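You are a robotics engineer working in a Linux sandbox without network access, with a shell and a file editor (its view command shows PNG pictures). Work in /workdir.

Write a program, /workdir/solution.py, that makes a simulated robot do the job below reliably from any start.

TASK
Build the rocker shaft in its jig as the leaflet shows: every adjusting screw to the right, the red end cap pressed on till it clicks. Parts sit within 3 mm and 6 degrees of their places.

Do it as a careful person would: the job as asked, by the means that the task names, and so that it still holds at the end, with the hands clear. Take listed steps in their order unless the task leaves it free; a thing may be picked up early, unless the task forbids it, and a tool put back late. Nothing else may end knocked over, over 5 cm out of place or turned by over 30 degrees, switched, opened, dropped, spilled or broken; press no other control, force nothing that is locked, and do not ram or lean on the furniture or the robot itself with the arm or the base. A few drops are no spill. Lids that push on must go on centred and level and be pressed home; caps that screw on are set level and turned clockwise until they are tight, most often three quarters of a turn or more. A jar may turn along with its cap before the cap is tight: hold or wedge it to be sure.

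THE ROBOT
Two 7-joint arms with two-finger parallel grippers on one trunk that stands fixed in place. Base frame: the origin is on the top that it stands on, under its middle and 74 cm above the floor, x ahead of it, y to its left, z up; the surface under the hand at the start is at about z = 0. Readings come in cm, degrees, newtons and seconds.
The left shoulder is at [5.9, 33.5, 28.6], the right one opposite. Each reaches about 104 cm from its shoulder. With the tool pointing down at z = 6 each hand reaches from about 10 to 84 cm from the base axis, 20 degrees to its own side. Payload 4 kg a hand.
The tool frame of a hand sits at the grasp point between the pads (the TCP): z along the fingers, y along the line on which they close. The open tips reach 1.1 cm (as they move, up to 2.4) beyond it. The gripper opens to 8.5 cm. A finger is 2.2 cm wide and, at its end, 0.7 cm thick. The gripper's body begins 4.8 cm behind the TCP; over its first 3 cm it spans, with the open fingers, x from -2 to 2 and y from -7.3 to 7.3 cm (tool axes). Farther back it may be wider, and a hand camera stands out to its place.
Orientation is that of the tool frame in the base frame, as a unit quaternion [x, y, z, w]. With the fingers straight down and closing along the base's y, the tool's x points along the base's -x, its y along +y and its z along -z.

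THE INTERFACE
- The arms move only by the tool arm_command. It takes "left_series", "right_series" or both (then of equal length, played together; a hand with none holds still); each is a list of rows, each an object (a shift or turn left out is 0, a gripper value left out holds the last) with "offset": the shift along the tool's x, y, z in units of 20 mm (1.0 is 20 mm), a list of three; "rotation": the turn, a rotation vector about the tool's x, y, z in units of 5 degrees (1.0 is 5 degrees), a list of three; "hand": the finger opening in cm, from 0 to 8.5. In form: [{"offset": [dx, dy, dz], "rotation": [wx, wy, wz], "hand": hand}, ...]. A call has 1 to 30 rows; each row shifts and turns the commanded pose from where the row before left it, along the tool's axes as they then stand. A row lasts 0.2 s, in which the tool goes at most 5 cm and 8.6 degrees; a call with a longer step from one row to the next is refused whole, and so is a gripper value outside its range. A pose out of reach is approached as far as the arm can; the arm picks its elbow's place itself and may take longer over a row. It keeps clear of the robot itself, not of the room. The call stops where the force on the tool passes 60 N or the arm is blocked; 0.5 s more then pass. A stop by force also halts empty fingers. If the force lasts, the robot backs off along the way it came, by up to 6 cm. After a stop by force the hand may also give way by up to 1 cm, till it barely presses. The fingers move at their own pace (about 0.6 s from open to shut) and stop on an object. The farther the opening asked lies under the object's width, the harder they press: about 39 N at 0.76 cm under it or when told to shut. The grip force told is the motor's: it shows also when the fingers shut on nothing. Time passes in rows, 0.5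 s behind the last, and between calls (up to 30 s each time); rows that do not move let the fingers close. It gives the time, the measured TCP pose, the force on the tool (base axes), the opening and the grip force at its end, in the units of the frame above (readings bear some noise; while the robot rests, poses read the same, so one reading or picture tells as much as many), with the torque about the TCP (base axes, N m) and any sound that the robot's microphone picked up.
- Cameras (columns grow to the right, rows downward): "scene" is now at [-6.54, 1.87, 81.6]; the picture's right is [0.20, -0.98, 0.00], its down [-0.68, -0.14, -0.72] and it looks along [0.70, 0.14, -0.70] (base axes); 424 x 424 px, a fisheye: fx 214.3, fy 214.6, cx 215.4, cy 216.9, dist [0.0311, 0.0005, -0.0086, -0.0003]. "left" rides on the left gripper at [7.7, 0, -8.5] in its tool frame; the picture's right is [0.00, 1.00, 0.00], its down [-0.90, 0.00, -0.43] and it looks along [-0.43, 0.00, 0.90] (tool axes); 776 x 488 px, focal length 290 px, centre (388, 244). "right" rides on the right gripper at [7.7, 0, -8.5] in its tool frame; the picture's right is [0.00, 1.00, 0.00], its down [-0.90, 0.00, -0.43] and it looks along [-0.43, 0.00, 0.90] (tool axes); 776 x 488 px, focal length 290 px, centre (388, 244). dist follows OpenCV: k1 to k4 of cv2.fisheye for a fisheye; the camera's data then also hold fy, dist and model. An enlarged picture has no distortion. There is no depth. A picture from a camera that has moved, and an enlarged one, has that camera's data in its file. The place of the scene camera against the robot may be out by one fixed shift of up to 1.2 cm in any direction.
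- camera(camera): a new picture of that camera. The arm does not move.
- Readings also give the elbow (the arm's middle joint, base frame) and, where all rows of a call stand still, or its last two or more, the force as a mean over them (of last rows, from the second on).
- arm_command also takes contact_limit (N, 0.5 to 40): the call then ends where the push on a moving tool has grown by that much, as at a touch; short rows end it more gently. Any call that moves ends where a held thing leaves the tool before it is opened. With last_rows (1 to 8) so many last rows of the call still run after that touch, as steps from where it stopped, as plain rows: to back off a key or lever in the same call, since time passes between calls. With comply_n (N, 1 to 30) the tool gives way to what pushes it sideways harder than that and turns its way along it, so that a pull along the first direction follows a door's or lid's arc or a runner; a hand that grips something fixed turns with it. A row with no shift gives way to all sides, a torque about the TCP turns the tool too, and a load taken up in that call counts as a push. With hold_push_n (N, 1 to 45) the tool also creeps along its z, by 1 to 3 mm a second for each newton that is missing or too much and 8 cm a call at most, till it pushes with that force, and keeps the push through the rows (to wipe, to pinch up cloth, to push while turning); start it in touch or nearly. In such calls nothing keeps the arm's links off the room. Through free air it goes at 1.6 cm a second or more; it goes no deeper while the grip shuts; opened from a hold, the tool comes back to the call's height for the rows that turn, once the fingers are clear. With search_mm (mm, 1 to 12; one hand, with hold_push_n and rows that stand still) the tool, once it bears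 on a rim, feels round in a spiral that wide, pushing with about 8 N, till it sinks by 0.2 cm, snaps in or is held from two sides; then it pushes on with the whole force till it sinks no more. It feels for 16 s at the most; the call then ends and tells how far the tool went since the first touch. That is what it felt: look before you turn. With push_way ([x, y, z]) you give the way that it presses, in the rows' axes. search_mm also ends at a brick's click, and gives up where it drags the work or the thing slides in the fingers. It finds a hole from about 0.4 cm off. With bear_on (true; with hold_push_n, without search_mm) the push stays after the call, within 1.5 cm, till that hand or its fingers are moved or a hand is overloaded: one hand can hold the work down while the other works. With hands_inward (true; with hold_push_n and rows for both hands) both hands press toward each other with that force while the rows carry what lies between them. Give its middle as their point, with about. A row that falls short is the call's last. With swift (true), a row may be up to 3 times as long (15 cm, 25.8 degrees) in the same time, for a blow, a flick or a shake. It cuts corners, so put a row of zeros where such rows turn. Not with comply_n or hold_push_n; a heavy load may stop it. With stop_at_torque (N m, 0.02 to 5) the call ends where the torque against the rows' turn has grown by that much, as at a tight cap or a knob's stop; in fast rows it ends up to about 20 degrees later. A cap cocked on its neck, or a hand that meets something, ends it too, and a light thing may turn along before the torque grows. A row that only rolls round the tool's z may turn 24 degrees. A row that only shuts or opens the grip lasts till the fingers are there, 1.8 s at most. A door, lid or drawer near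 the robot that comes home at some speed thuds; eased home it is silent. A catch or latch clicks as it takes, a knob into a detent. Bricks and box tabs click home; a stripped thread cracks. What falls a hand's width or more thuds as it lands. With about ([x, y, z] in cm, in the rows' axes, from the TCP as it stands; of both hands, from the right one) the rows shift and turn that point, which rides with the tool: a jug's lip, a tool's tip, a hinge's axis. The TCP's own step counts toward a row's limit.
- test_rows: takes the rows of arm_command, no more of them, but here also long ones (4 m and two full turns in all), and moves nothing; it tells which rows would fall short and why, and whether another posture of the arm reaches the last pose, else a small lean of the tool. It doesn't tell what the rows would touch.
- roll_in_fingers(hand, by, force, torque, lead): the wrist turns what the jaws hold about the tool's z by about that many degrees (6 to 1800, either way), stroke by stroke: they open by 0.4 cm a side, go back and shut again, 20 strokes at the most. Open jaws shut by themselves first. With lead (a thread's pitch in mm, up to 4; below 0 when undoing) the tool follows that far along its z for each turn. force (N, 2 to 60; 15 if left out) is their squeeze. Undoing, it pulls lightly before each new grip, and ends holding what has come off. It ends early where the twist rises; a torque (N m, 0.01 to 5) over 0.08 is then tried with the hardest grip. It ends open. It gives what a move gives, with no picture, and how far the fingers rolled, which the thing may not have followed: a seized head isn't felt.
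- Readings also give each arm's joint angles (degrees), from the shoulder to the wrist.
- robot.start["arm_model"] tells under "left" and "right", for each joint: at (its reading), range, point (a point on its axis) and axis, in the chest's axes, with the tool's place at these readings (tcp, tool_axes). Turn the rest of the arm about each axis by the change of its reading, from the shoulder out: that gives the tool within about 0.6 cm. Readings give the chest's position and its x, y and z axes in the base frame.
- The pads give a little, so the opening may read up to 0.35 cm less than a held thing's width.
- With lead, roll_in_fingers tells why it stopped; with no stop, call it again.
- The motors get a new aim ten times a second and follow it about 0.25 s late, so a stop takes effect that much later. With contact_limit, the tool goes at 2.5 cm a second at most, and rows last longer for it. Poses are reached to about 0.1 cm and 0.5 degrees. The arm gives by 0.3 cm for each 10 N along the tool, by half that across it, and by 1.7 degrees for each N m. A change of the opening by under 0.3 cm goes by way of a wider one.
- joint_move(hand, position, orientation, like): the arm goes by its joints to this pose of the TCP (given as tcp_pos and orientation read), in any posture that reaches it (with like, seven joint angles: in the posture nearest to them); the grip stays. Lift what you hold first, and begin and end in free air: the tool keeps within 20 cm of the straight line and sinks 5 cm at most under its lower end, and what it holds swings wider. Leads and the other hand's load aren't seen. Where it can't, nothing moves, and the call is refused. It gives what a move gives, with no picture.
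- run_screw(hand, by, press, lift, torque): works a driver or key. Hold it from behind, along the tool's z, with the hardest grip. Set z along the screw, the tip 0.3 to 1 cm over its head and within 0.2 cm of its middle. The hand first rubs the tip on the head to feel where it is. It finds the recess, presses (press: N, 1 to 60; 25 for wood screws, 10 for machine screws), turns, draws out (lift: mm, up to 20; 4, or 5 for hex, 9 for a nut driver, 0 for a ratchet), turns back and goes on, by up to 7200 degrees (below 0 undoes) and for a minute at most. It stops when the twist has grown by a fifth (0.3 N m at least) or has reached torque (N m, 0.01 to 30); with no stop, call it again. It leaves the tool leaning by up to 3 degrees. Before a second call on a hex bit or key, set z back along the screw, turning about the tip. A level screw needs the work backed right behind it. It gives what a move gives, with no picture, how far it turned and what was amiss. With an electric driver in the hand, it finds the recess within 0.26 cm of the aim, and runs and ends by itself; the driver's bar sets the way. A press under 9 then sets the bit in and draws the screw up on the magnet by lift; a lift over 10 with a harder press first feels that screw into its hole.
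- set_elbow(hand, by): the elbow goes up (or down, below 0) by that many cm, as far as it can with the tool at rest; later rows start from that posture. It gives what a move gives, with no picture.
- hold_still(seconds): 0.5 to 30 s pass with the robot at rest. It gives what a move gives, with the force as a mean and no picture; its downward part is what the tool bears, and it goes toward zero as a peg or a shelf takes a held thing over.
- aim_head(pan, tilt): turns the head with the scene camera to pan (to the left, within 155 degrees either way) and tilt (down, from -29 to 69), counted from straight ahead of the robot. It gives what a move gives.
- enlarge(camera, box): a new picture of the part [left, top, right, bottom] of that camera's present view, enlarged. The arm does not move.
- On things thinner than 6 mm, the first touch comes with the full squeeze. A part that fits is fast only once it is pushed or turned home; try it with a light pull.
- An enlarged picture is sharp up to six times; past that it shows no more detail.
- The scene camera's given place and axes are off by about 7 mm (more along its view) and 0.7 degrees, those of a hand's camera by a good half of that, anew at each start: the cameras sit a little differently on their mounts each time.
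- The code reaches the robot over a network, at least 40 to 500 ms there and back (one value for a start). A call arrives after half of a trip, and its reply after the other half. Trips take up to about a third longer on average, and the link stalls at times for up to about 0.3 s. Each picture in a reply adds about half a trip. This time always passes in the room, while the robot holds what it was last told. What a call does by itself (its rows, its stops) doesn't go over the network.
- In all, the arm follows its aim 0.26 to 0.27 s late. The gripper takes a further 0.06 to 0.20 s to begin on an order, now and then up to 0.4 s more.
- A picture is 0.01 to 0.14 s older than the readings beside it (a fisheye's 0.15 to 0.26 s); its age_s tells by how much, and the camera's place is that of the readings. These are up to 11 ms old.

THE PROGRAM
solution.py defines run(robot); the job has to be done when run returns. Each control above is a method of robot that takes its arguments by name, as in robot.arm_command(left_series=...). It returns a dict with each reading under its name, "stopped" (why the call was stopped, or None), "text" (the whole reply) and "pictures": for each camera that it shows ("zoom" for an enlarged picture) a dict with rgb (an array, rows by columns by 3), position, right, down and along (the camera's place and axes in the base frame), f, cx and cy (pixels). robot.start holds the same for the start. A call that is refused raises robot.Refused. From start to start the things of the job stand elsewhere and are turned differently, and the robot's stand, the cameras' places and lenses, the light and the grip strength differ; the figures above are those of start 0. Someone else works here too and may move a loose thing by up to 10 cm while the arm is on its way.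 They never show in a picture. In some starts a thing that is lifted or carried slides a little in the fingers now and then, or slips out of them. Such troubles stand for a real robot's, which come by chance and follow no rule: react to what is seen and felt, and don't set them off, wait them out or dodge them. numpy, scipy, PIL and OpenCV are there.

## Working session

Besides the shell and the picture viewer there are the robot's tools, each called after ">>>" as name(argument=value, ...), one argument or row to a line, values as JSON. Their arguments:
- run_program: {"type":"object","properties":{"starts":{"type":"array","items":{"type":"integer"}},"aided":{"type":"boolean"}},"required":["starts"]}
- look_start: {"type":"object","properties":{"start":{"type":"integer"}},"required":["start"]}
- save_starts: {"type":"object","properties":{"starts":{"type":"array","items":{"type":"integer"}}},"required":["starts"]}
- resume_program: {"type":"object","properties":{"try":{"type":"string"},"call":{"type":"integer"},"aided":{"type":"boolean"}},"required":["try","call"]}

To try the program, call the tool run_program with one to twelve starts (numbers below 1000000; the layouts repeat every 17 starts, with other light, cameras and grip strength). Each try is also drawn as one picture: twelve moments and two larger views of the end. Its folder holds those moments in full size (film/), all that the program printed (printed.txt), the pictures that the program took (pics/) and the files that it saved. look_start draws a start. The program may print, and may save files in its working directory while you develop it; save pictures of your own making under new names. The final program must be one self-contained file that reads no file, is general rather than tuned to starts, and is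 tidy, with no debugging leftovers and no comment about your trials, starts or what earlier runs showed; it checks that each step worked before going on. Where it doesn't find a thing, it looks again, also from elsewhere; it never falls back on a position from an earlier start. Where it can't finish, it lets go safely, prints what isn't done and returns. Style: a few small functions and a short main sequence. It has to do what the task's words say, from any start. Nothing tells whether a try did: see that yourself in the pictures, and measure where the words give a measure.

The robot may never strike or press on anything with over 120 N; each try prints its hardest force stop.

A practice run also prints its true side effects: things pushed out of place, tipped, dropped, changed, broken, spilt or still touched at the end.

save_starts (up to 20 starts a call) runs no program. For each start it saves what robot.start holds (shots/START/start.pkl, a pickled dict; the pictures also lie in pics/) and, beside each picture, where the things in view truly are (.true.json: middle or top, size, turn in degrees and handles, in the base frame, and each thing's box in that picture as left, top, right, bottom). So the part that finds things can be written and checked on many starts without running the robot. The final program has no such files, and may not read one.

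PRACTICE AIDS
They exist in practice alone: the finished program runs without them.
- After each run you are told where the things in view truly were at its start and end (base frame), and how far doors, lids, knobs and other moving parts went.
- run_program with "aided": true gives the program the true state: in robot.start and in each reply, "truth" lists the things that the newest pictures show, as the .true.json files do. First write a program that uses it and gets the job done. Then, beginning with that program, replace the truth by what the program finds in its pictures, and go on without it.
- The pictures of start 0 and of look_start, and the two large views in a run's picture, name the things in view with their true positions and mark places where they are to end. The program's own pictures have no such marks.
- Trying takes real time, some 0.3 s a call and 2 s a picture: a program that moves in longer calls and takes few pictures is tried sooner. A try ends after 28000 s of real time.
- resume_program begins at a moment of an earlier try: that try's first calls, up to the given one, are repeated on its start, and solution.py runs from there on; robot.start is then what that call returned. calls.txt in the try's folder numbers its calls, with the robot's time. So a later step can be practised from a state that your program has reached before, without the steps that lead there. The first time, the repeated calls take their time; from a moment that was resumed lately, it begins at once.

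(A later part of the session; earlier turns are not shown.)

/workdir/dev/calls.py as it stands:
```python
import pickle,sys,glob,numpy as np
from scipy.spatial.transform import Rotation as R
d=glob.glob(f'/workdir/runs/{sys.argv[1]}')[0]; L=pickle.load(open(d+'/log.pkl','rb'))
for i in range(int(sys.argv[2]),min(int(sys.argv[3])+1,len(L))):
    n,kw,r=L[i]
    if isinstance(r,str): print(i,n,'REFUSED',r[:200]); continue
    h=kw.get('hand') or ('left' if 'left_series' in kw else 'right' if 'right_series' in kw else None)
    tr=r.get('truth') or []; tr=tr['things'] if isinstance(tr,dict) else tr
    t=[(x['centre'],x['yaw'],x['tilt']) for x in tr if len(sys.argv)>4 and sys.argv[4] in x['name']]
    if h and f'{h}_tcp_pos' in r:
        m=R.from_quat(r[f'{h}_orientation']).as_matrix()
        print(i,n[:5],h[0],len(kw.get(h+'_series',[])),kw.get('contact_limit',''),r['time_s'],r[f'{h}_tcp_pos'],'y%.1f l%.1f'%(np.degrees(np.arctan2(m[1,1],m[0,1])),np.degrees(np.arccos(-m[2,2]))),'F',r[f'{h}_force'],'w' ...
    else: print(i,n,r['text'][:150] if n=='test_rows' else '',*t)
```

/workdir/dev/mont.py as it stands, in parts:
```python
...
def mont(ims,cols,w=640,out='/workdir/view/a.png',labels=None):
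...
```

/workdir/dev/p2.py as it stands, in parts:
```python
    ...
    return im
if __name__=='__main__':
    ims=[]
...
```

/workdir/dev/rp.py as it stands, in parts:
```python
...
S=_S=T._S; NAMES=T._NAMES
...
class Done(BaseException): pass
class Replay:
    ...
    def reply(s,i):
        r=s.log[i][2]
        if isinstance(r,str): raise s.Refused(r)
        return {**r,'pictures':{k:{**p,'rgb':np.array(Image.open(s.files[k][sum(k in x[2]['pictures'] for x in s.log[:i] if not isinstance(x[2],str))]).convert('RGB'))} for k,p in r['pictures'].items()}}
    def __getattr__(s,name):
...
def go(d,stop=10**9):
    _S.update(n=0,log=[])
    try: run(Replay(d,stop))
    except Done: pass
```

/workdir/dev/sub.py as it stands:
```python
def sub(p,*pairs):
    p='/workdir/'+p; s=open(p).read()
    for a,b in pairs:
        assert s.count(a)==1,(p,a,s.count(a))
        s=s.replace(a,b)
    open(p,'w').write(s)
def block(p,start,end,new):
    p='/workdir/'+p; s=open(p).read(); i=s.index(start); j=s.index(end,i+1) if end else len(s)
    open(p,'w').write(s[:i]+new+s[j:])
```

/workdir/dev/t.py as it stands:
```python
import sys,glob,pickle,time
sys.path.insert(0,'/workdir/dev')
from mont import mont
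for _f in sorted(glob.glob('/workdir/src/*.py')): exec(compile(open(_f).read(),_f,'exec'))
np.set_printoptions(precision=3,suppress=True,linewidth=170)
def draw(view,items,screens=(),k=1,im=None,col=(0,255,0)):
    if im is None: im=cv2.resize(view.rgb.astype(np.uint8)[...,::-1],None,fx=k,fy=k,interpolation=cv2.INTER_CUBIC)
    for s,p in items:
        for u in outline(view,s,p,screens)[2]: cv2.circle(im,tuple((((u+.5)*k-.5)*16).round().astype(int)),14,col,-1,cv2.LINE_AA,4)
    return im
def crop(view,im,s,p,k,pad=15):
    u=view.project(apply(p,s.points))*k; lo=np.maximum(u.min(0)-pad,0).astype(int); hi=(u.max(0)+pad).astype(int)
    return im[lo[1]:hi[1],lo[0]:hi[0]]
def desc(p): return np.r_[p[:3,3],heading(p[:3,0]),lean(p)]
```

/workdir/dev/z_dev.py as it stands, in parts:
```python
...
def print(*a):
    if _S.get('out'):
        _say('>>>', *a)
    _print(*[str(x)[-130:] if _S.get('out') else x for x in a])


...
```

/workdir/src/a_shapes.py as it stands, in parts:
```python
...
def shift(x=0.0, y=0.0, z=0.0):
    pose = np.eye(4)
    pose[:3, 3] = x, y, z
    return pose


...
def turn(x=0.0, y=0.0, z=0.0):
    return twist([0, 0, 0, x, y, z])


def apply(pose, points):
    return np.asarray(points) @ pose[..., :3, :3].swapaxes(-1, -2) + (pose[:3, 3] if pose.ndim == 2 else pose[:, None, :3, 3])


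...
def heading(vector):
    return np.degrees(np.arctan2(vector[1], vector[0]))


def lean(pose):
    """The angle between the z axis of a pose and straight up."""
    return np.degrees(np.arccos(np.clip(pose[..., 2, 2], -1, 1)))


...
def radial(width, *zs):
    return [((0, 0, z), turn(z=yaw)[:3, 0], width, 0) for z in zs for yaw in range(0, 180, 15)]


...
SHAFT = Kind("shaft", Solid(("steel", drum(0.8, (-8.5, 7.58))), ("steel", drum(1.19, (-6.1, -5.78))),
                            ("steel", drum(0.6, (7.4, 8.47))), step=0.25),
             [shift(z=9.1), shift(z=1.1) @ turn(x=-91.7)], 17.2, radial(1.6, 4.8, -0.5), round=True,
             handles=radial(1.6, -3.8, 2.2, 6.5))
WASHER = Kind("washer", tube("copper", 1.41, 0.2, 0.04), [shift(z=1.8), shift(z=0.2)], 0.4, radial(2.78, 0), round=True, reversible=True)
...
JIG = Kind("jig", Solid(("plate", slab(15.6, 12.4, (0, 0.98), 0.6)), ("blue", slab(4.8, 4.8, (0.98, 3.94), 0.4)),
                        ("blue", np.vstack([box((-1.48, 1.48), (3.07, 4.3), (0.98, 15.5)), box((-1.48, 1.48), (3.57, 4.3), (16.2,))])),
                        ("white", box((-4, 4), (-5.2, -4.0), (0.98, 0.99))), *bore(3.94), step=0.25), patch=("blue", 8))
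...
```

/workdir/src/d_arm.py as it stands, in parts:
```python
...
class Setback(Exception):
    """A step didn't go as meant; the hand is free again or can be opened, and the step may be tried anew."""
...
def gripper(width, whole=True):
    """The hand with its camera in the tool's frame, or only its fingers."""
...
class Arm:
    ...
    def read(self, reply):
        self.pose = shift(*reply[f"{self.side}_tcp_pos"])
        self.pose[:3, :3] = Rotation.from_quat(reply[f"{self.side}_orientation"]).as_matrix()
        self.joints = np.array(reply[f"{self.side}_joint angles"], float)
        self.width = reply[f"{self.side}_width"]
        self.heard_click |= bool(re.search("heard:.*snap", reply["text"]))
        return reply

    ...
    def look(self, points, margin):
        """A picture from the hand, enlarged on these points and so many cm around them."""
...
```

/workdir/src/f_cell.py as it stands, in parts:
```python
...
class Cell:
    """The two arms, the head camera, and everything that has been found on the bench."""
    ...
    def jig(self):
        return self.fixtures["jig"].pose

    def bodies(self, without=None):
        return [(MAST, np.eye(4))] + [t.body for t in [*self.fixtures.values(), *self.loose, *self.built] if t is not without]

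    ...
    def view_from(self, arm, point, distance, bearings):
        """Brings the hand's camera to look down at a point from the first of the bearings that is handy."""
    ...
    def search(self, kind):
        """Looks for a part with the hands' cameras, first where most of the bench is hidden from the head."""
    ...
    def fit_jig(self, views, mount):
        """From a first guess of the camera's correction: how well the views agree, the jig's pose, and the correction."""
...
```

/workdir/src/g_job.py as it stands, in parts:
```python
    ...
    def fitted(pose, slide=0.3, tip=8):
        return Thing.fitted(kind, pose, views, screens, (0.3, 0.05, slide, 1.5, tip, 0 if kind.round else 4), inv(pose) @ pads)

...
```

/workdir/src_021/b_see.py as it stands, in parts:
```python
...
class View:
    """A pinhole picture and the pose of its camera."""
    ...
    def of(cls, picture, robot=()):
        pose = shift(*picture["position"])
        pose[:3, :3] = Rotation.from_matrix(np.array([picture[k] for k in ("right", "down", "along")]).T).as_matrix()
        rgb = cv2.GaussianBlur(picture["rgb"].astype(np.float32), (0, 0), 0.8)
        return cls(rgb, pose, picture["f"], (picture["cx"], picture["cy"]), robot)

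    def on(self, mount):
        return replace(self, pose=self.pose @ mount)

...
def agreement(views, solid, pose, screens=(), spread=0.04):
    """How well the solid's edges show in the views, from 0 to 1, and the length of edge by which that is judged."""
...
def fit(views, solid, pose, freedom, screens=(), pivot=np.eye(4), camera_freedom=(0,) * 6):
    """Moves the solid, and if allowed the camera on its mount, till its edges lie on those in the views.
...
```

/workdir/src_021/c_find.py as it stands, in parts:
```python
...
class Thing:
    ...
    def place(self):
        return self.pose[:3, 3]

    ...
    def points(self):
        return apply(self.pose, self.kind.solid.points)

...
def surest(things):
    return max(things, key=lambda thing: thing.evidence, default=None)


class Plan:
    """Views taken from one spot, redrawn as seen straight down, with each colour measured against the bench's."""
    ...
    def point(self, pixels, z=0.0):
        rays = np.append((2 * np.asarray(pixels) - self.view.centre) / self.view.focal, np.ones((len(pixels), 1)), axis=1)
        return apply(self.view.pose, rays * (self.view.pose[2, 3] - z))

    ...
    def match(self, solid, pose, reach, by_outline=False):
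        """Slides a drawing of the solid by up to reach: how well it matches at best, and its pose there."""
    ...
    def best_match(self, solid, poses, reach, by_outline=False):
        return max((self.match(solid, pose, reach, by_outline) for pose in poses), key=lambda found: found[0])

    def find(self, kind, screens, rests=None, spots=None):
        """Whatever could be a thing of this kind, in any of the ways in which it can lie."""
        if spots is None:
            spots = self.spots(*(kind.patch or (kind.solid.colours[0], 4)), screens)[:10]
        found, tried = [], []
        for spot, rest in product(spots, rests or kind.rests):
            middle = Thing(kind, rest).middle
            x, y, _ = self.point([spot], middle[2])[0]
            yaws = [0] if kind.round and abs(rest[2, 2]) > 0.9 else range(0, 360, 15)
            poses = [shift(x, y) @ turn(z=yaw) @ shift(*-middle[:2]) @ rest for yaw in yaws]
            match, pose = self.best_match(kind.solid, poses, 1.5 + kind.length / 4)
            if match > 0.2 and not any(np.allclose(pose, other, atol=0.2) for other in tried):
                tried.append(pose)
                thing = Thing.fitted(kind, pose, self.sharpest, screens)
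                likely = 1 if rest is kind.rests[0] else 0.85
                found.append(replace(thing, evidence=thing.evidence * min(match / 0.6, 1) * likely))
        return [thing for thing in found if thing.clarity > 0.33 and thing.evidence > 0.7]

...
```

```bash
cd /workdir/dev && cat > c2.py <<'EOF'
from rp import *
import io,contextlib
got=[]
class Stop(BaseException): pass
def fj(s,v,m): got.append((s,v)); raise Done()
Cell.fit_jig=fj
with contextlib.redirect_stdout(io.StringIO()): go('023_start84',stop=40)
c,views=got[0]; print(desc(c.jig)); ims=[]
for v in views:
    p=Plan([v],c.jig[:2,3]-22,c.jig[:2,3]+22); m,pose=p.best_match(JIG.solid,[c.jig],6); t=Thing.fitted(JIG,pose,[v],c.bodies(c.fixtures['jig']))
    print(round(m,2),desc(pose),desc(t.pose),t.clarity)
    ims.append(np.clip(p.features[...,[1,2,0]]*128+128,0,255).astype(np.uint8)); ims.append((p.bench*255).astype(np.uint8)[...,None].repeat(3,2))
mont(ims,6,220)
EOF
OMP_NUM_THREADS=1 python3 c2.py
```

```text
[ 27.69  -8.39   0.   -45.01   0.  ]
0.72 [ 26.49 -11.19   0.   -45.01   0.  ] [ 26.57 -10.96   0.   -45.27   0.  ] 0.47081954680533306
0.86 [ 25.69 -11.19   0.   -45.01   0.  ] [ 25.77 -11.     0.   -45.34   0.  ] 0.5432225231228798
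0.69 [ 24.69 -11.19   0.   -45.01   0.  ] [ 24.89 -11.09   0.   -45.46   0.  ] 0.27980189595364424
```

View /workdir/view/a.png

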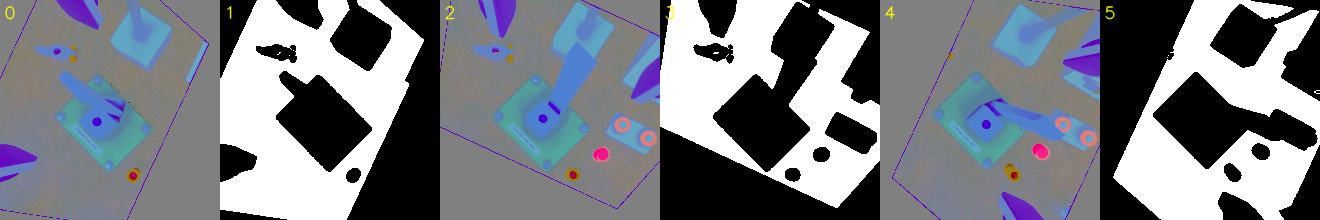

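```bash
cd /workdir/dev && cat > /tmp/ed.py <<'EOF'
import sys; sys.path.insert(0,'/workdir/dev')
from sub import *
block('src/f_cell.py','    def fit_jig(self, views, mount):','    def align_head','''    def jig_in(self, view):
        """The jig's pose as one view from a hand shows it."""
        plan, pose = Plan([view], self.jig[:2, 3] - 22, self.jig[:2, 3] + 22), self.jig
        for reach in 6, 2, 1:
            _, pose = plan.match(JIG.solid, pose, reach)
        return Thing.fitted(JIG, pose, [view], self.bodies(self.fixtures["jig"])).pose

    def calibrate(self, arm):
        """Looks at the jig from several sides, which tells both where it is and how the camera sits on the hand."""
        middle, bearings = apply(self.jig, [0, 0, 4]), heading(self.jig[:3, 0]) + np.array([0, 20, -20, 40, -40])
        views = [arm.look(middle, 13.5) for side in (20, -70, -160) if self.view_from(arm, middle, 31, bearings + side)]
        if len(views) < 2:
            raise Setback("the hand cannot get to see the jig")
        places = [self.jig_in(view) for view in views]
        pose = shift(*np.mean([place[:3, 3] - places[0][:3, 3] for place in places], axis=0)) @ places[0]
        mount = shift(*np.mean([(pose - place)[:3, 3] @ view.pose[:3, :3] for view, place in zip(views, places)], axis=0))
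        for _ in range(4):
            pose, more = fit([view.on(mount) for view in views], JIG.solid, pose, (0.5, 0.5, 0, 0, 0, 1), camera_freedom=(0.4,) * 6)
            mount = mount @ more
        if min(agreement([view.on(mount)], JIG.solid, pose)[0] for view in views) < 0.42:
            self.fixtures["jig"] = Thing(JIG, pose)
            raise Setback("the views of the jig don't agree")
        arm.jig, arm.mount = pose, mount

''')
EOF
python3 /tmp/ed.py; cat > c1.py <<'EOF'
"""calibration replays: agreement values, also with the head's guess pushed off"""
from rp import *
import io,contextlib
def one(d):
    cal=Cell.calibrate; out=[]
    def c2(s,arm):
        i=s.robot._r.i; jig=s.fixtures['jig']; true=None; row=''
        for off in [(0,0),(3,3),(-3,3),(3,-3),(-3,-3)][::-1]:
            s.robot._r.i=i; arm.mount=np.eye(4); s.fixtures['jig']=jig
            ji=Cell.jig_in
            def j2(s,v):
                s.fixtures['jig']=Thing(JIG,shift(*off)@jig.pose); r=ji(s,v); s.fixtures['jig']=jig; vs.append(v); return r
            vs=[]; Cell.jig_in=j2; keep=[(a.pose,a.joints) for a in s.arms]; st=s.rng.bit_generator.state
            try: cal(s,arm); row+=f' {arm.jig[:2,3].round(2)}{min(agreement([v.on(arm.mount)],JIG.solid,arm.jig)[0] for v in vs):.2f}'
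            except Setback: row+=' FAIL'
            finally: Cell.jig_in=ji
            if off!=(0,0):
                s.rng.bit_generator.state=st
                for a,(p,q) in zip(s.arms,keep): a.pose,a.joints=p,q
        out.append(row)
    Cell.calibrate=c2
    with contextlib.redirect_stdout(io.StringIO()):
        try: go(d,stop=int(sys.argv[1]))
        except Exception as e: out.append(repr(e))
    Cell.calibrate=cal
    for r in out: print(d,r)
for d in sys.argv[2:]: one(d)
EOF
OMP_NUM_THREADS=1 python3 c1.py 33 023_start84 023_start70 022_start67 022_start72 021_start63 020_start54
```

```text
023_start84  [ 26.12 -10.62]0.65 [ 26.12 -10.62]0.65 [ 26.12 -10.62]0.65 [ 26.12 -10.62]0.65 [ 26.12 -10.62]0.65
023_start70  [30.97  4.05]0.61 [30.97  4.05]0.60 [30.97  4.05]0.61 [30.97  4.05]0.61 [30.97  4.05]0.61
023_start70  [31.    4.06]0.62 [31.    4.06]0.62 [31.    4.06]0.62 [31.    4.06]0.62 [31.    4.06]0.62
022_start67  [ 26.05 -10.58]0.62 [ 26.05 -10.58]0.62 [ 26.05 -10.58]0.62 [ 26.05 -10.58]0.62 [ 26.05 -10.58]0.62
022_start67  [ 26.03 -10.58]0.61 [ 26.03 -10.58]0.61 [ 26.03 -10.58]0.61 [ 26.03 -10.58]0.61 [ 26.03 -10.58]0.61
022_start72  [ 26.22 -17.65]0.56 [ 26.22 -17.65]0.56 [ 26.22 -17.65]0.56 [ 26.22 -17.65]0.56 [ 26.22 -17.65]0.56
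022_start72  [ 26.23 -17.64]0.61 [ 26.23 -17.64]0.61 [ 26.23 -17.64]0.61 [ 26.23 -17.64]0.61 [ 26.23 -17.64]0.61
021_start63  [31.05  4.07]0.62 [31.05  4.07]0.62 [31.05  4.07]0.62 [31.05  4.07]0.62 [31.05  4.07]0.62
020_start54  [26.    8.94]0.63 [26.    8.94]0.63 [26.    8.94]0.63 [26.    8.94]0.63 [26.    8.94]0.63
020_start54  [26.    8.94]0.61 [26.    8.94]0.61 [26.    8.94]0.61 [26.    8.94]0.61 [26.    8.94]0.61
```

```bash
cd /workdir/dev && cat > /tmp/ed.py <<'EOF'
import sys; sys.path.insert(0,'/workdir/dev')
from sub import *
sub('src/f_cell.py',('''            self.fixtures["jig"] = Thing(JIG, pose)
''',''),('''heading(self.jig[:3, 0]) + np.array([0, 20, -20, 40, -40])
''','''heading(self.jig[:3, 0]) + self.rng.uniform(-8, 8) + np.array([0, 20, -20, 40, -40])
'''))
EOF
python3 /tmp/ed.py; cd ..; grep -h "slipped out" runs/0{15,16,17,18,19,20,21,22}*/dev.txt | sed 's/.*Setback: //' | sort | uniq -c; grep -H measure_hold runs/0{17,18,19,20,21,22}*/dev.txt | python3 -c "
import sys,re
for l in sys.stdin:
    m=re.search(r'w([\d.]+) d\[(.*?)\] rot\[(.*?)\]',l); d=list(map(float,m[2].split())); r=list(map(float,m[3].split()))
    if abs(d[2])>.25 or max(map(abs,r))>4: print(l[5:17],m[1],d,r)
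"; cut -c1-200 runs/023_start70/dev.txt | sed -n '9,40p'
```

```text
      1 the end cap slipped out.
      8 the exhaust rocker slipped out.
      4 the inlet rocker slipped out.
      1 the pedestal slipped out.
      2 the spacer slipped out.
017_start0/d 4.41 [0.15, -0.0, 0.14] [-0.06, 9.48, -1.23]
017_start0/d 4.41 [0.24, -0.01, -0.05] [-0.67, 6.68, -0.92]
017_start0/d 3.8 [0.16, 0.08, 0.01] [-0.81, 7.96, -1.12]
017_start17/ 3.8 [0.11, -0.05, -0.23] [-0.76, 4.2, -0.07]
017_start6/d 2.77 [0.17, 0.05, -0.41] [-0.42, 2.63, 0.0]
017_start6/d 3.79 [0.09, -0.06, -0.35] [0.53, 2.7, -1.05]
018_start0/d 2.57 [0.05, 0.01, 0.33] [-0.09, -0.4, -0.0]
019_start0/d 2.73 [-0.07, 0.08, 0.26] [-0.14, -0.3, 0.0]
019_start0/d 2.5 [0.1, -0.0, 0.35] [0.08, 3.17, -0.11]
019_start0/d 2.68 [-0.03, 0.02, 0.38] [-0.02, 0.16, -0.0]
019_start17/ 2.52 [0.03, -0.03, 0.46] [-0.19, 0.03, 0.12]
019_start36/ 2.68 [0.0, -0.01, -0.31] [-0.12, -0.73, 0.0]
020_start52/ 2.6 [-0.2, 0.11, 0.06] [0.61, -16.22, -0.03]
020_start57/ 3.78 [0.1, -0.04, 0.46] [0.04, -8.4, -0.13]
020_start60/ 3.82 [-0.14, -0.06, 0.26] [0.28, -0.09, -0.41]
021_start63/ 2.61 [-0.14, -0.08, 0.26] [0.1, -0.1, -0.0]
021_start63/ 2.61 [-0.16, -0.07, 0.26] [0.13, -0.21, 0.0]
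[54 130s] measure_hold w1.56 d[0. 0. 0.] rot[ 0. -0. -0.] part [30.9   4.05 13.67 59.84  0.26] TRUE [31.2, 6.0, 10.5] -126.0 11 (3.5)
[62 143s] arm_command STOP stopped in row 5 (left hand): the force on the tool changed by as much as was asked; the commanded pose now li 
[62 143s] lower tcp [31.13  4.07 17.52] (3.5)
[66 146s] on_shaft NO shaft [ 31.05   4.06  11.35 -89.97   0.23] c0.23 TRUE [33.3, -2.5, 3.4] -149.0 109 dz 1.25 dyaw 0.0 each [0.17, 0.28] (0.2)
[66 146s] >>> Setback: the shaft doesn't sit in its place.
[76 157s] survey ['jig', 'wall', 'leaflet', 'bin', 'shaft holder', 'washer holder'] exh[  3 -10   1] inl[34 28  1] exh[ 11 -19   1] ped[ 41 -22   1] ped[54 20  1] inl[37 40  1] end[ 29 -15   1] spa[29
[80 172s] on_shaft NO shaft [ 31.     4.04  10.77 -89.97   0.13] c0.15 TRUE [33.3, -2.5, 3.4] -149.0 109 dz 0.67 dyaw 0.0 each [0.19, 0.08] (0.1)
[80 172s] choose_job l cost 6.8 lean 45>45 w1.6 z13 q[ 64  43  -3 109  19  72   9] (0.8)
[80 172s] choose_job None (0.9)
[80 172s] choose_job None (0.9)
[80 172s] choose_job l cost 6.8 lean 45>45 w1.6 z10 q[ 28  43  -2 108  12  73   6] (0.8)
[80 172s] choose_job l cost 6.3 lean 45>45 w1.6 z13 q[74 47 -1 96 12 81  8] (0.5)
[80 172s] choose_job l cost 8.9 lean 45>45 w1.6 z31 q[-54  37   9 127 -28  62  -3] (0.4)
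[80 172s] choose_job l cost 6.0 lean 45>45 w1.6 z13 q[-46  50 -32 103   3  73 148] (0.4)
[80 172s] choose_job l cost 10.6 lean 33>33 w1.6 z24 q[-57  34   6 113 -66  35 -63] SETDOWN2 to [23. 28.  1.  0. 90.] (6.0)
[85 186s] >>> Traceback (most recent call last):
  File "solution.py", line 1640, in run
    _run(_Rec(robot))
    ~~~~^^^^^^^^^^^^^
  File "solution.py", line 1517, in run
    insist(cell, build_in, 12)
    ~~~~~~^^^^^^^^^^^^^^^^^^^^
  File "solution.py", line 1505, in insist
    return step(cell)
  File "solution.py", line 1467, in build_in
    part = cell.pending or on_shaft(cell, index, cell.jig_views(put_on(cell, kind)))
                                                                ~~~~~~^^^^^^^^^^^^
  File "solution.py", line 1384, in put_on
    job, view = approach(cell, thing)
                ~~~~~~~~^^^^^^^^^^^^^
  File "solution.py", line 1265, in approach
    view, thing = examine(cell, job.arm, thing)grep: runs/016*/dev.txt: No such file or directory
```

```bash
cd /workdir; grep -c DROPPED runs/023*/dev.txt; python3 dev/calls.py 023_start70 47 65 "rocker shaft" | cut -c1-220; cut -c1-180 runs/023_start74/dev.txt | sed -n '8,14p'
```

```text
runs/023_start69/dev.txt:3
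runs/023_start70/dev.txt:0
runs/023_start74/dev.txt:1
runs/023_start84/dev.txt:0
47 enlarge  ([40.5, 16.7, 9.1], -105.0, 0)
48 arm_c l 1  122.8 [40.52, 16.76, 18.01] y14.6 l0.4 F [0.1, -0.1, 0.0] w 2.83 0.0  ([40.5, 16.7, 9.1], -105.0, 0)
49 arm_c l 7 6 124.8 [40.5, 16.84, 15.34] y14.6 l0.2 F [-1.2, -0.8, 1.3] w 2.83 0.1  ([40.5, 16.7, 9.1], -105.0, 0)
50 arm_c l 1  125.9 [40.5, 16.84, 15.37] y14.6 l0.2 F [-0.8, -0.6, 0.3] w 1.56 28.6  ([40.5, 16.7, 9.1], -105.0, 0)
51 arm_c l 3  127.1 [40.49, 16.88, 18.4] y14.6 l0.2 F [0.2, 0.3, -2.4] w 1.56 28.3  ([40.5, 16.8, 12.2], -105.0, 0)
52 arm_c l 14  130.5 [30.87, 4.06, 19.92] y-0.2 l0.3 F [0.1, 0.5, -1.7] w 1.56 27.4  ([31.2, 6.0, 10.5], -126.0, 11)
53 enlarge  ([31.2, 6.0, 10.5], -126.0, 11)
54 enlarge  ([31.2, 6.0, 10.5], -126.0, 11)
55 arm_c l 1  134.9 [31.14, 3.96, 19.62] y-0.6 l0.3 F [-0.4, -1.0, 6.1] w 1.56 28.3  ([31.5, 5.9, 10.2], -126.0, 12)
56 arm_c l 1  135.7 [31.09, 3.9, 19.58] y-0.8 l0.6 F [0.3, -1.4, 11.8] w 1.56 27.9  ([31.4, 5.9, 10.2], -126.0, 12)
57 arm_c l 1  136.4 [31.03, 4.03, 19.58] y-0.5 l0.8 F [-0.9, -1.8, 17.2] w 1.56 28.0  ([31.4, 6.0, 10.2], -126.0, 12)
58 arm_c l 1  137.2 [30.93, 4.06, 19.42] y-0.3 l0.9 F [-0.6, -3.0, 20.7] w 1.59 28.1  ([31.4, 6.0, 10.2], -126.0, 12)
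59 arm_c l 1  138.0 [30.8, 4.24, 19.22] y-0.3 l0.9 F [-0.1, -1.4, 18.2] w 1.59 27.6  ([31.3, 6.1, 10.2], -125.0, 11)
60 arm_c l 1  138.8 [30.89, 4.16, 19.01] y-0.4 l1.0 F [0.6, -1.7, 18.8] w 1.59 27.7  ([31.3, 6.0, 10.2], -125.0, 12)
61 arm_c l 9 5 141.2 [30.97, 4.21, 18.27] y-0.5 l1.4 F [1.3, -1.9, 20.7] w 1.59 27.8  ([31.4, 6.0, 10.2], -125.0, 12)
62 arm_c l 6 12 142.6 [31.13, 4.07, 17.52] y-0.6 l1.7 F [-0.2, 0.5, -1.5] w 1.6 28.2 stopped in row 5 (left hand): the force on the too ([31.4, 5.9, 10.6], -124.0, 13)
63 arm_c l 4  144.4 [31.12, 4.07, 17.53] y-0.6 l1.7 F [1.4, 0.0, 0.2] w 2.14 0.0  ([33.3, -2.5, 3.4], -149.0, 109)
64 arm_c l 3  145.7 [31.09, 4.05, 24.08] y-0.6 l1.8 F [0.2, 0.5, -0.9] w 2.14 0.0  ([33.3, -2.5, 3.4], -149.0, 109)
65 enlarge  ([33.3, -2.5, 3.4], -149.0, 109)
[49 124s] take w1.57 (0.1)
[52 130s] DROPPED at [31.    1.36 20.61] 12 16
[52 130s] >>> Setback: the shaft slipped out.
[62 140s] survey ['jig', 'wall', 'leaflet', 'bin', 'shaft holder', 'washer holder'] ped[15  9  1] inl[ 8 20  1] inl[35 16  1] ped[ 23 -19   1] exh[ 26 -27   1] exh[ 34 -40   1] end
[66 157s] on_shaft NO shaft [ 30.89  -0.99  10.76 -89.76   0.25] c0.18 TRUE [31.1, -8.3, 3.3] 154.0 109 dz 0.66 dyaw -0.0 each [0.2, 0.13] (0.1)
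[84 210s] choose_job r cost 5.3 lean 45>41 w1.6 z13 q[ 39  53   3  80 -54  65 128] (0.5)
[84 210s] choose_job None (1.0)
```

```bash
cd /workdir/dev && cat > f1.py <<'EOF'
"""dump the cell at every survey of a run"""
from rp import *
import io,contextlib,copy as cp
def surveys(d,stop=10**9):
    got=[]; old=Cell.survey
    def sv(s):
        old(s); c=cp.copy(s); c.fixtures=dict(s.fixtures); c.loose=list(s.loose); c.built=list(s.built); got.append((S['n'],c,S['truth']))
    Cell.survey=sv
    with contextlib.redirect_stdout(io.StringIO()): go(d,stop)
    Cell.survey=old
    return got
def tiles(d,n):
    r=Replay(d); return [View.of(r.reply(i)['pictures']['zoom']) for i in range(n-5,n+1)]
if __name__=='__main__':
    ims=[]
    for d,n in ('023_start70',76),('023_start74',62):
        for v in tiles(d,n)[1::3]: ims.append(v.rgb[...,::-1].astype(np.uint8))
    r=Replay('023_start70'); ims+=[r.reply(i)['pictures']['zoom']['rgb'][...,::-1] for i in (53,54)]
    mont(ims,3,480)
EOF
python3 f1.py
```

```text
(no output)
```

View /workdir/view/a.png

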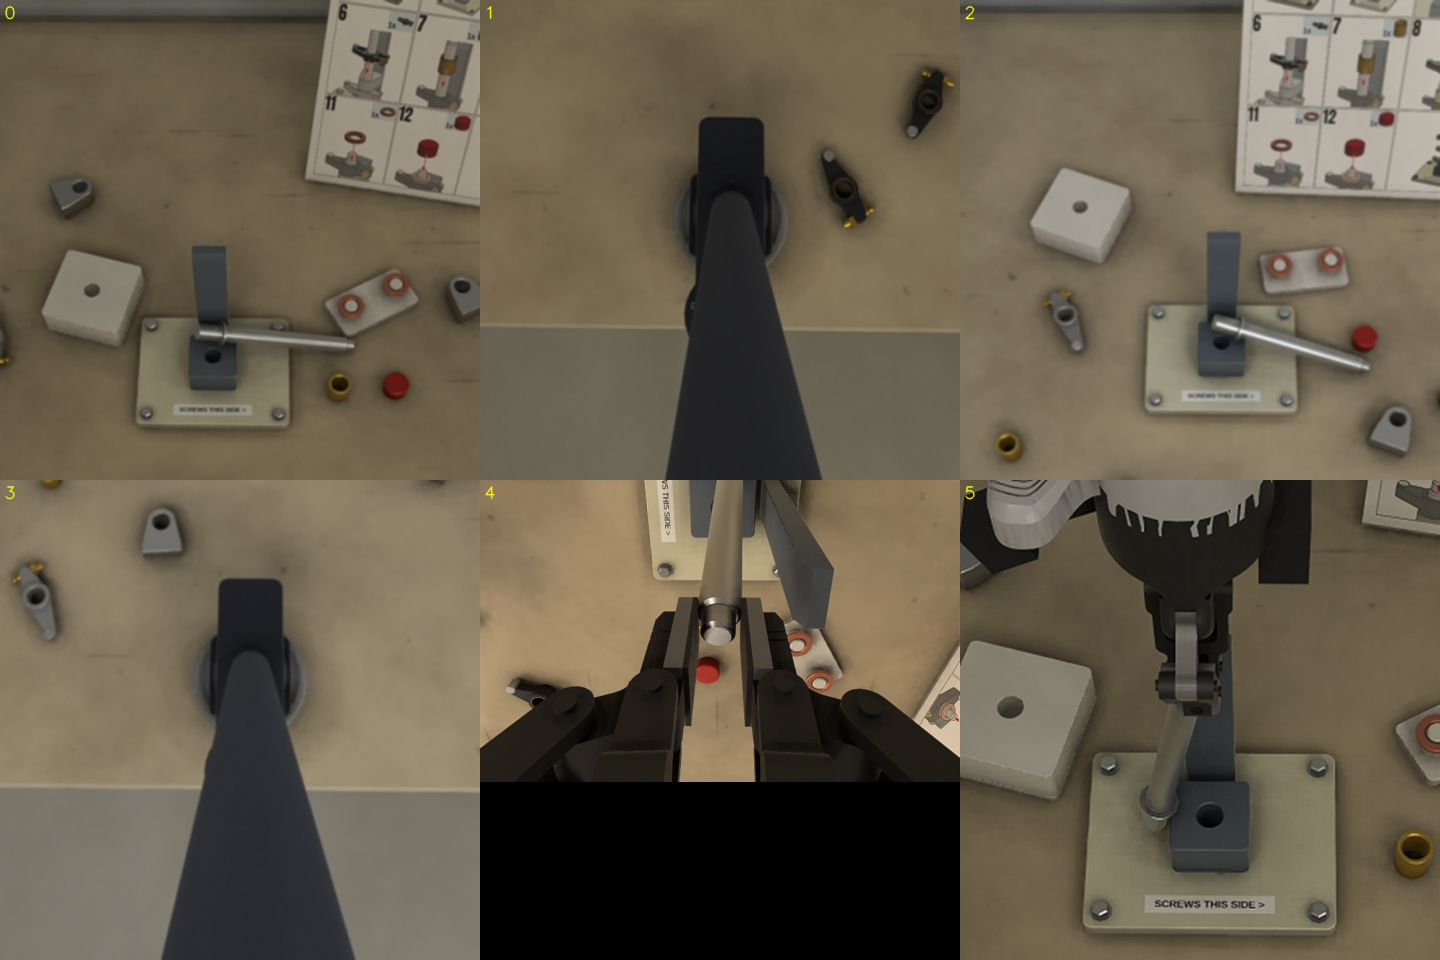

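```bash
cd /workdir/dev && cat > /tmp/ed.py <<'EOF'
import sys; sys.path.insert(0,'/workdir/dev')
from sub import *
sub('src/a_shapes.py',('''             [shift(z=9.1), shift(z=1.1) @ turn(x=-91.7)], 17.2,''','''             [shift(z=9.1), *[shift(z=0.85 + abs(tilt) / 7.3) @ turn(x=-90 - tilt) for tilt in (1.7, 10, -10, 19, -19, 30, -30)]],
             17.2,'''),('''round=True,
             handles=radial(1.6, -3.8''','''round=True, handles=radial(1.6, -3.8'''))
sub('src/c_find.py',('''        for spot, rest in product(spots, rests or kind.rests):
            middle = Thing(kind, rest).middle
            x, y, _ = self.point([spot], middle[2])[0]
            yaws = [0] if kind.round and abs(rest[2, 2]) > 0.9 else range(0, 360, 15)
            poses = [shift(x, y) @ turn(z=yaw) @ shift(*-middle[:2]) @ rest for yaw in yaws]
            match, pose = self.best_match(kind.solid, poses, 1.5 + kind.length / 4)
''','''        rests = [rest for rest in rests or kind.rests if Thing(kind, rest).points[:, 2].max() < 0.5 * self.view.pose[2, 3]]
        for spot, rest in product(spots, rests):
            middle = Thing(kind, rest).middle
            x, y, _ = self.point([spot], middle[2])[0]
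            yaws = [0] if kind.round and abs(rest[2, 2]) > 0.9 else range(0, 360, 15)
            poses = [shift(x, y) @ turn(z=yaw) @ shift(*-middle[:2]) @ rest for yaw in yaws]
            match, pose = self.best_match(kind.solid, poses, 1.5 + kind.length / 4)
            if kind.length > 10:
                match, pose = self.best_match(kind.solid, [pose @ turn(*yaw * pose[2, :3]) for yaw in range(-8, 9, 2)], 3)
'''))
EOF
python3 /tmp/ed.py; cat > f2.py <<'EOF'
from f1 import *
import os
if not os.path.exists('/tmp/f2.pkl'):
    os.system('cp -r /workdir/src /tmp/src_now')
def hand_view(d,i,c):
    r=Replay(d); rep=r.reply(i); side=r.log[i][1]['camera']; a=[a for a in c.arms if a.side==side][0]
    j=i
    while f'{side}_tcp_pos' not in r.log[j][2]: j-=1
    a.read(r.log[j][2]); return View.of(rep['pictures']['zoom'],[(gripper(round(a.width,1),whole=False),a.pose)]).on(a.mount)
def show(fs): return [(desc(t.pose)[:3].round(1).tolist(),round(heading(t.pose[:3,2])),round(lean(t.pose)),round(float(t.clarity),2),round(float(t.evidence),1)) for t in sorted(fs,key=lambda t:-t.evidence)[:3]]
ims=[]
for d,n in ('023_start70',76),('023_start74',62):
    t0=time.time(); n,c,tr=surveys(d,n)[-1]; print(d,n,[(x['centre'],x['tilt']) for x in tr if x['name']=='rocker shaft'],time.time()-t0)
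    t0=time.time(); print(' head',show(c.plan.find(SHAFT,[t.body for t in c.fixtures.values()]+[t.body for t in c.loose if t.kind is not SHAFT])),time.time()-t0)
    L=Replay(d).log
    for i in [i for i in range(n+1,min(len(L),100)) if L[i][0]=='enlarge' and L[i][1]['camera']!='scene'][:6]:
        v=hand_view(d,i,c); t0=time.time(); ax=v.pose[:3,2]; p=v.pose[:3,3]-ax*v.pose[2,3]/ax[2]
        f=Plan([v],p[:2]-30,p[:2]+30).find(SHAFT,[t.body for t in c.fixtures.values()]+[t.body for t in c.loose if t.kind is not SHAFT])
        print(' ',i,v.pose[:3,3].round(),show(f),round(time.time()-t0)); ims.append(draw(v,[t.body for t in [surest(f)] if t]))
mont(ims,4,400)
EOF
OMP_NUM_THREADS=1 python3 f2.py
```

```text
023_start70 40 [([40.5, 16.7, 9.1], 0)] 22.810338258743286
 head [([48.9, 66.9, 3.7], -19, 69, 0.54, 4.7), ([48.7, 66.9, 3.7], 161, 111, 0.54, 4.5), ([47.7, 65.6, 5.2], 155, 116, 0.52, 4.4)] 11.617070436477661
  44 [39. 24. 34.] [([26.1, 4.3, 2.2], -95, 101, 0.47, 5.4), ([26.2, 4.3, 2.3], 86, 80, 0.46, 5.4), ([26.2, 5.9, 2.3], -87, 83, 0.41, 4.3)] 13
  47 [39. 24. 27.] [] 6
  53 [31. 12. 28.] [([25.7, 4.8, 1.3], 90, 89, 0.43, 1.5), ([52.3, -15.0, 3.6], 101, 72, 0.4, 1.4), ([50.6, -14.3, 5.1], 113, 61, 0.36, 1.3)] 11
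  66 [31. 12. 32.] [([33.3, -2.2, 3.5], 96, 70, 0.42, 4.2), ([26.1, 3.0, 3.4], 85, 69, 0.5, 4.1), ([33.4, -3.0, 3.3], -84, 110, 0.39, 3.4)] 11
  80 [43.  4. 37.] [([26.2, 4.1, 2.0], -84, 77, 0.49, 6.4), ([26.2, 3.9, 2.0], 86, 82, 0.47, 6.3), ([26.2, 3.9, 2.0], -95, 101, 0.48, 6.2)] 11
  85 [32. 69. 14.] [([45.9, 69.9, 3.5], 0, 70, 0.35, 3.1)] 8
023_start74 39 [([48.4, 14.5, 9.1], 0)] 21.212854862213135
 head [([48.6, 14.8, 9.1], 0, 0, 0.47, 7.5), ([78.7, 17.7, 2.3], -77, 101, 0.34, 4.0), ([78.8, 13.6, 2.2], 76, 101, 0.33, 3.5)] 11.351937055587769
  43 [49.  7. 34.] [] 10
  46 [49.  7. 27.] [] 4
  66 [43. -1. 37.] [([26.1, -1.0, 2.0], -84, 78, 0.51, 7.6), ([26.1, -1.2, 2.1], 85, 80, 0.49, 7.1), ([31.1, -8.2, 3.4], -97, 107, 0.56, 6.6)] 10
  72 [  5. -11.  25.] [] 12
  77 [-10.  15.  25.] [] 12
  81 [18. 11. 29.] [] 11
```

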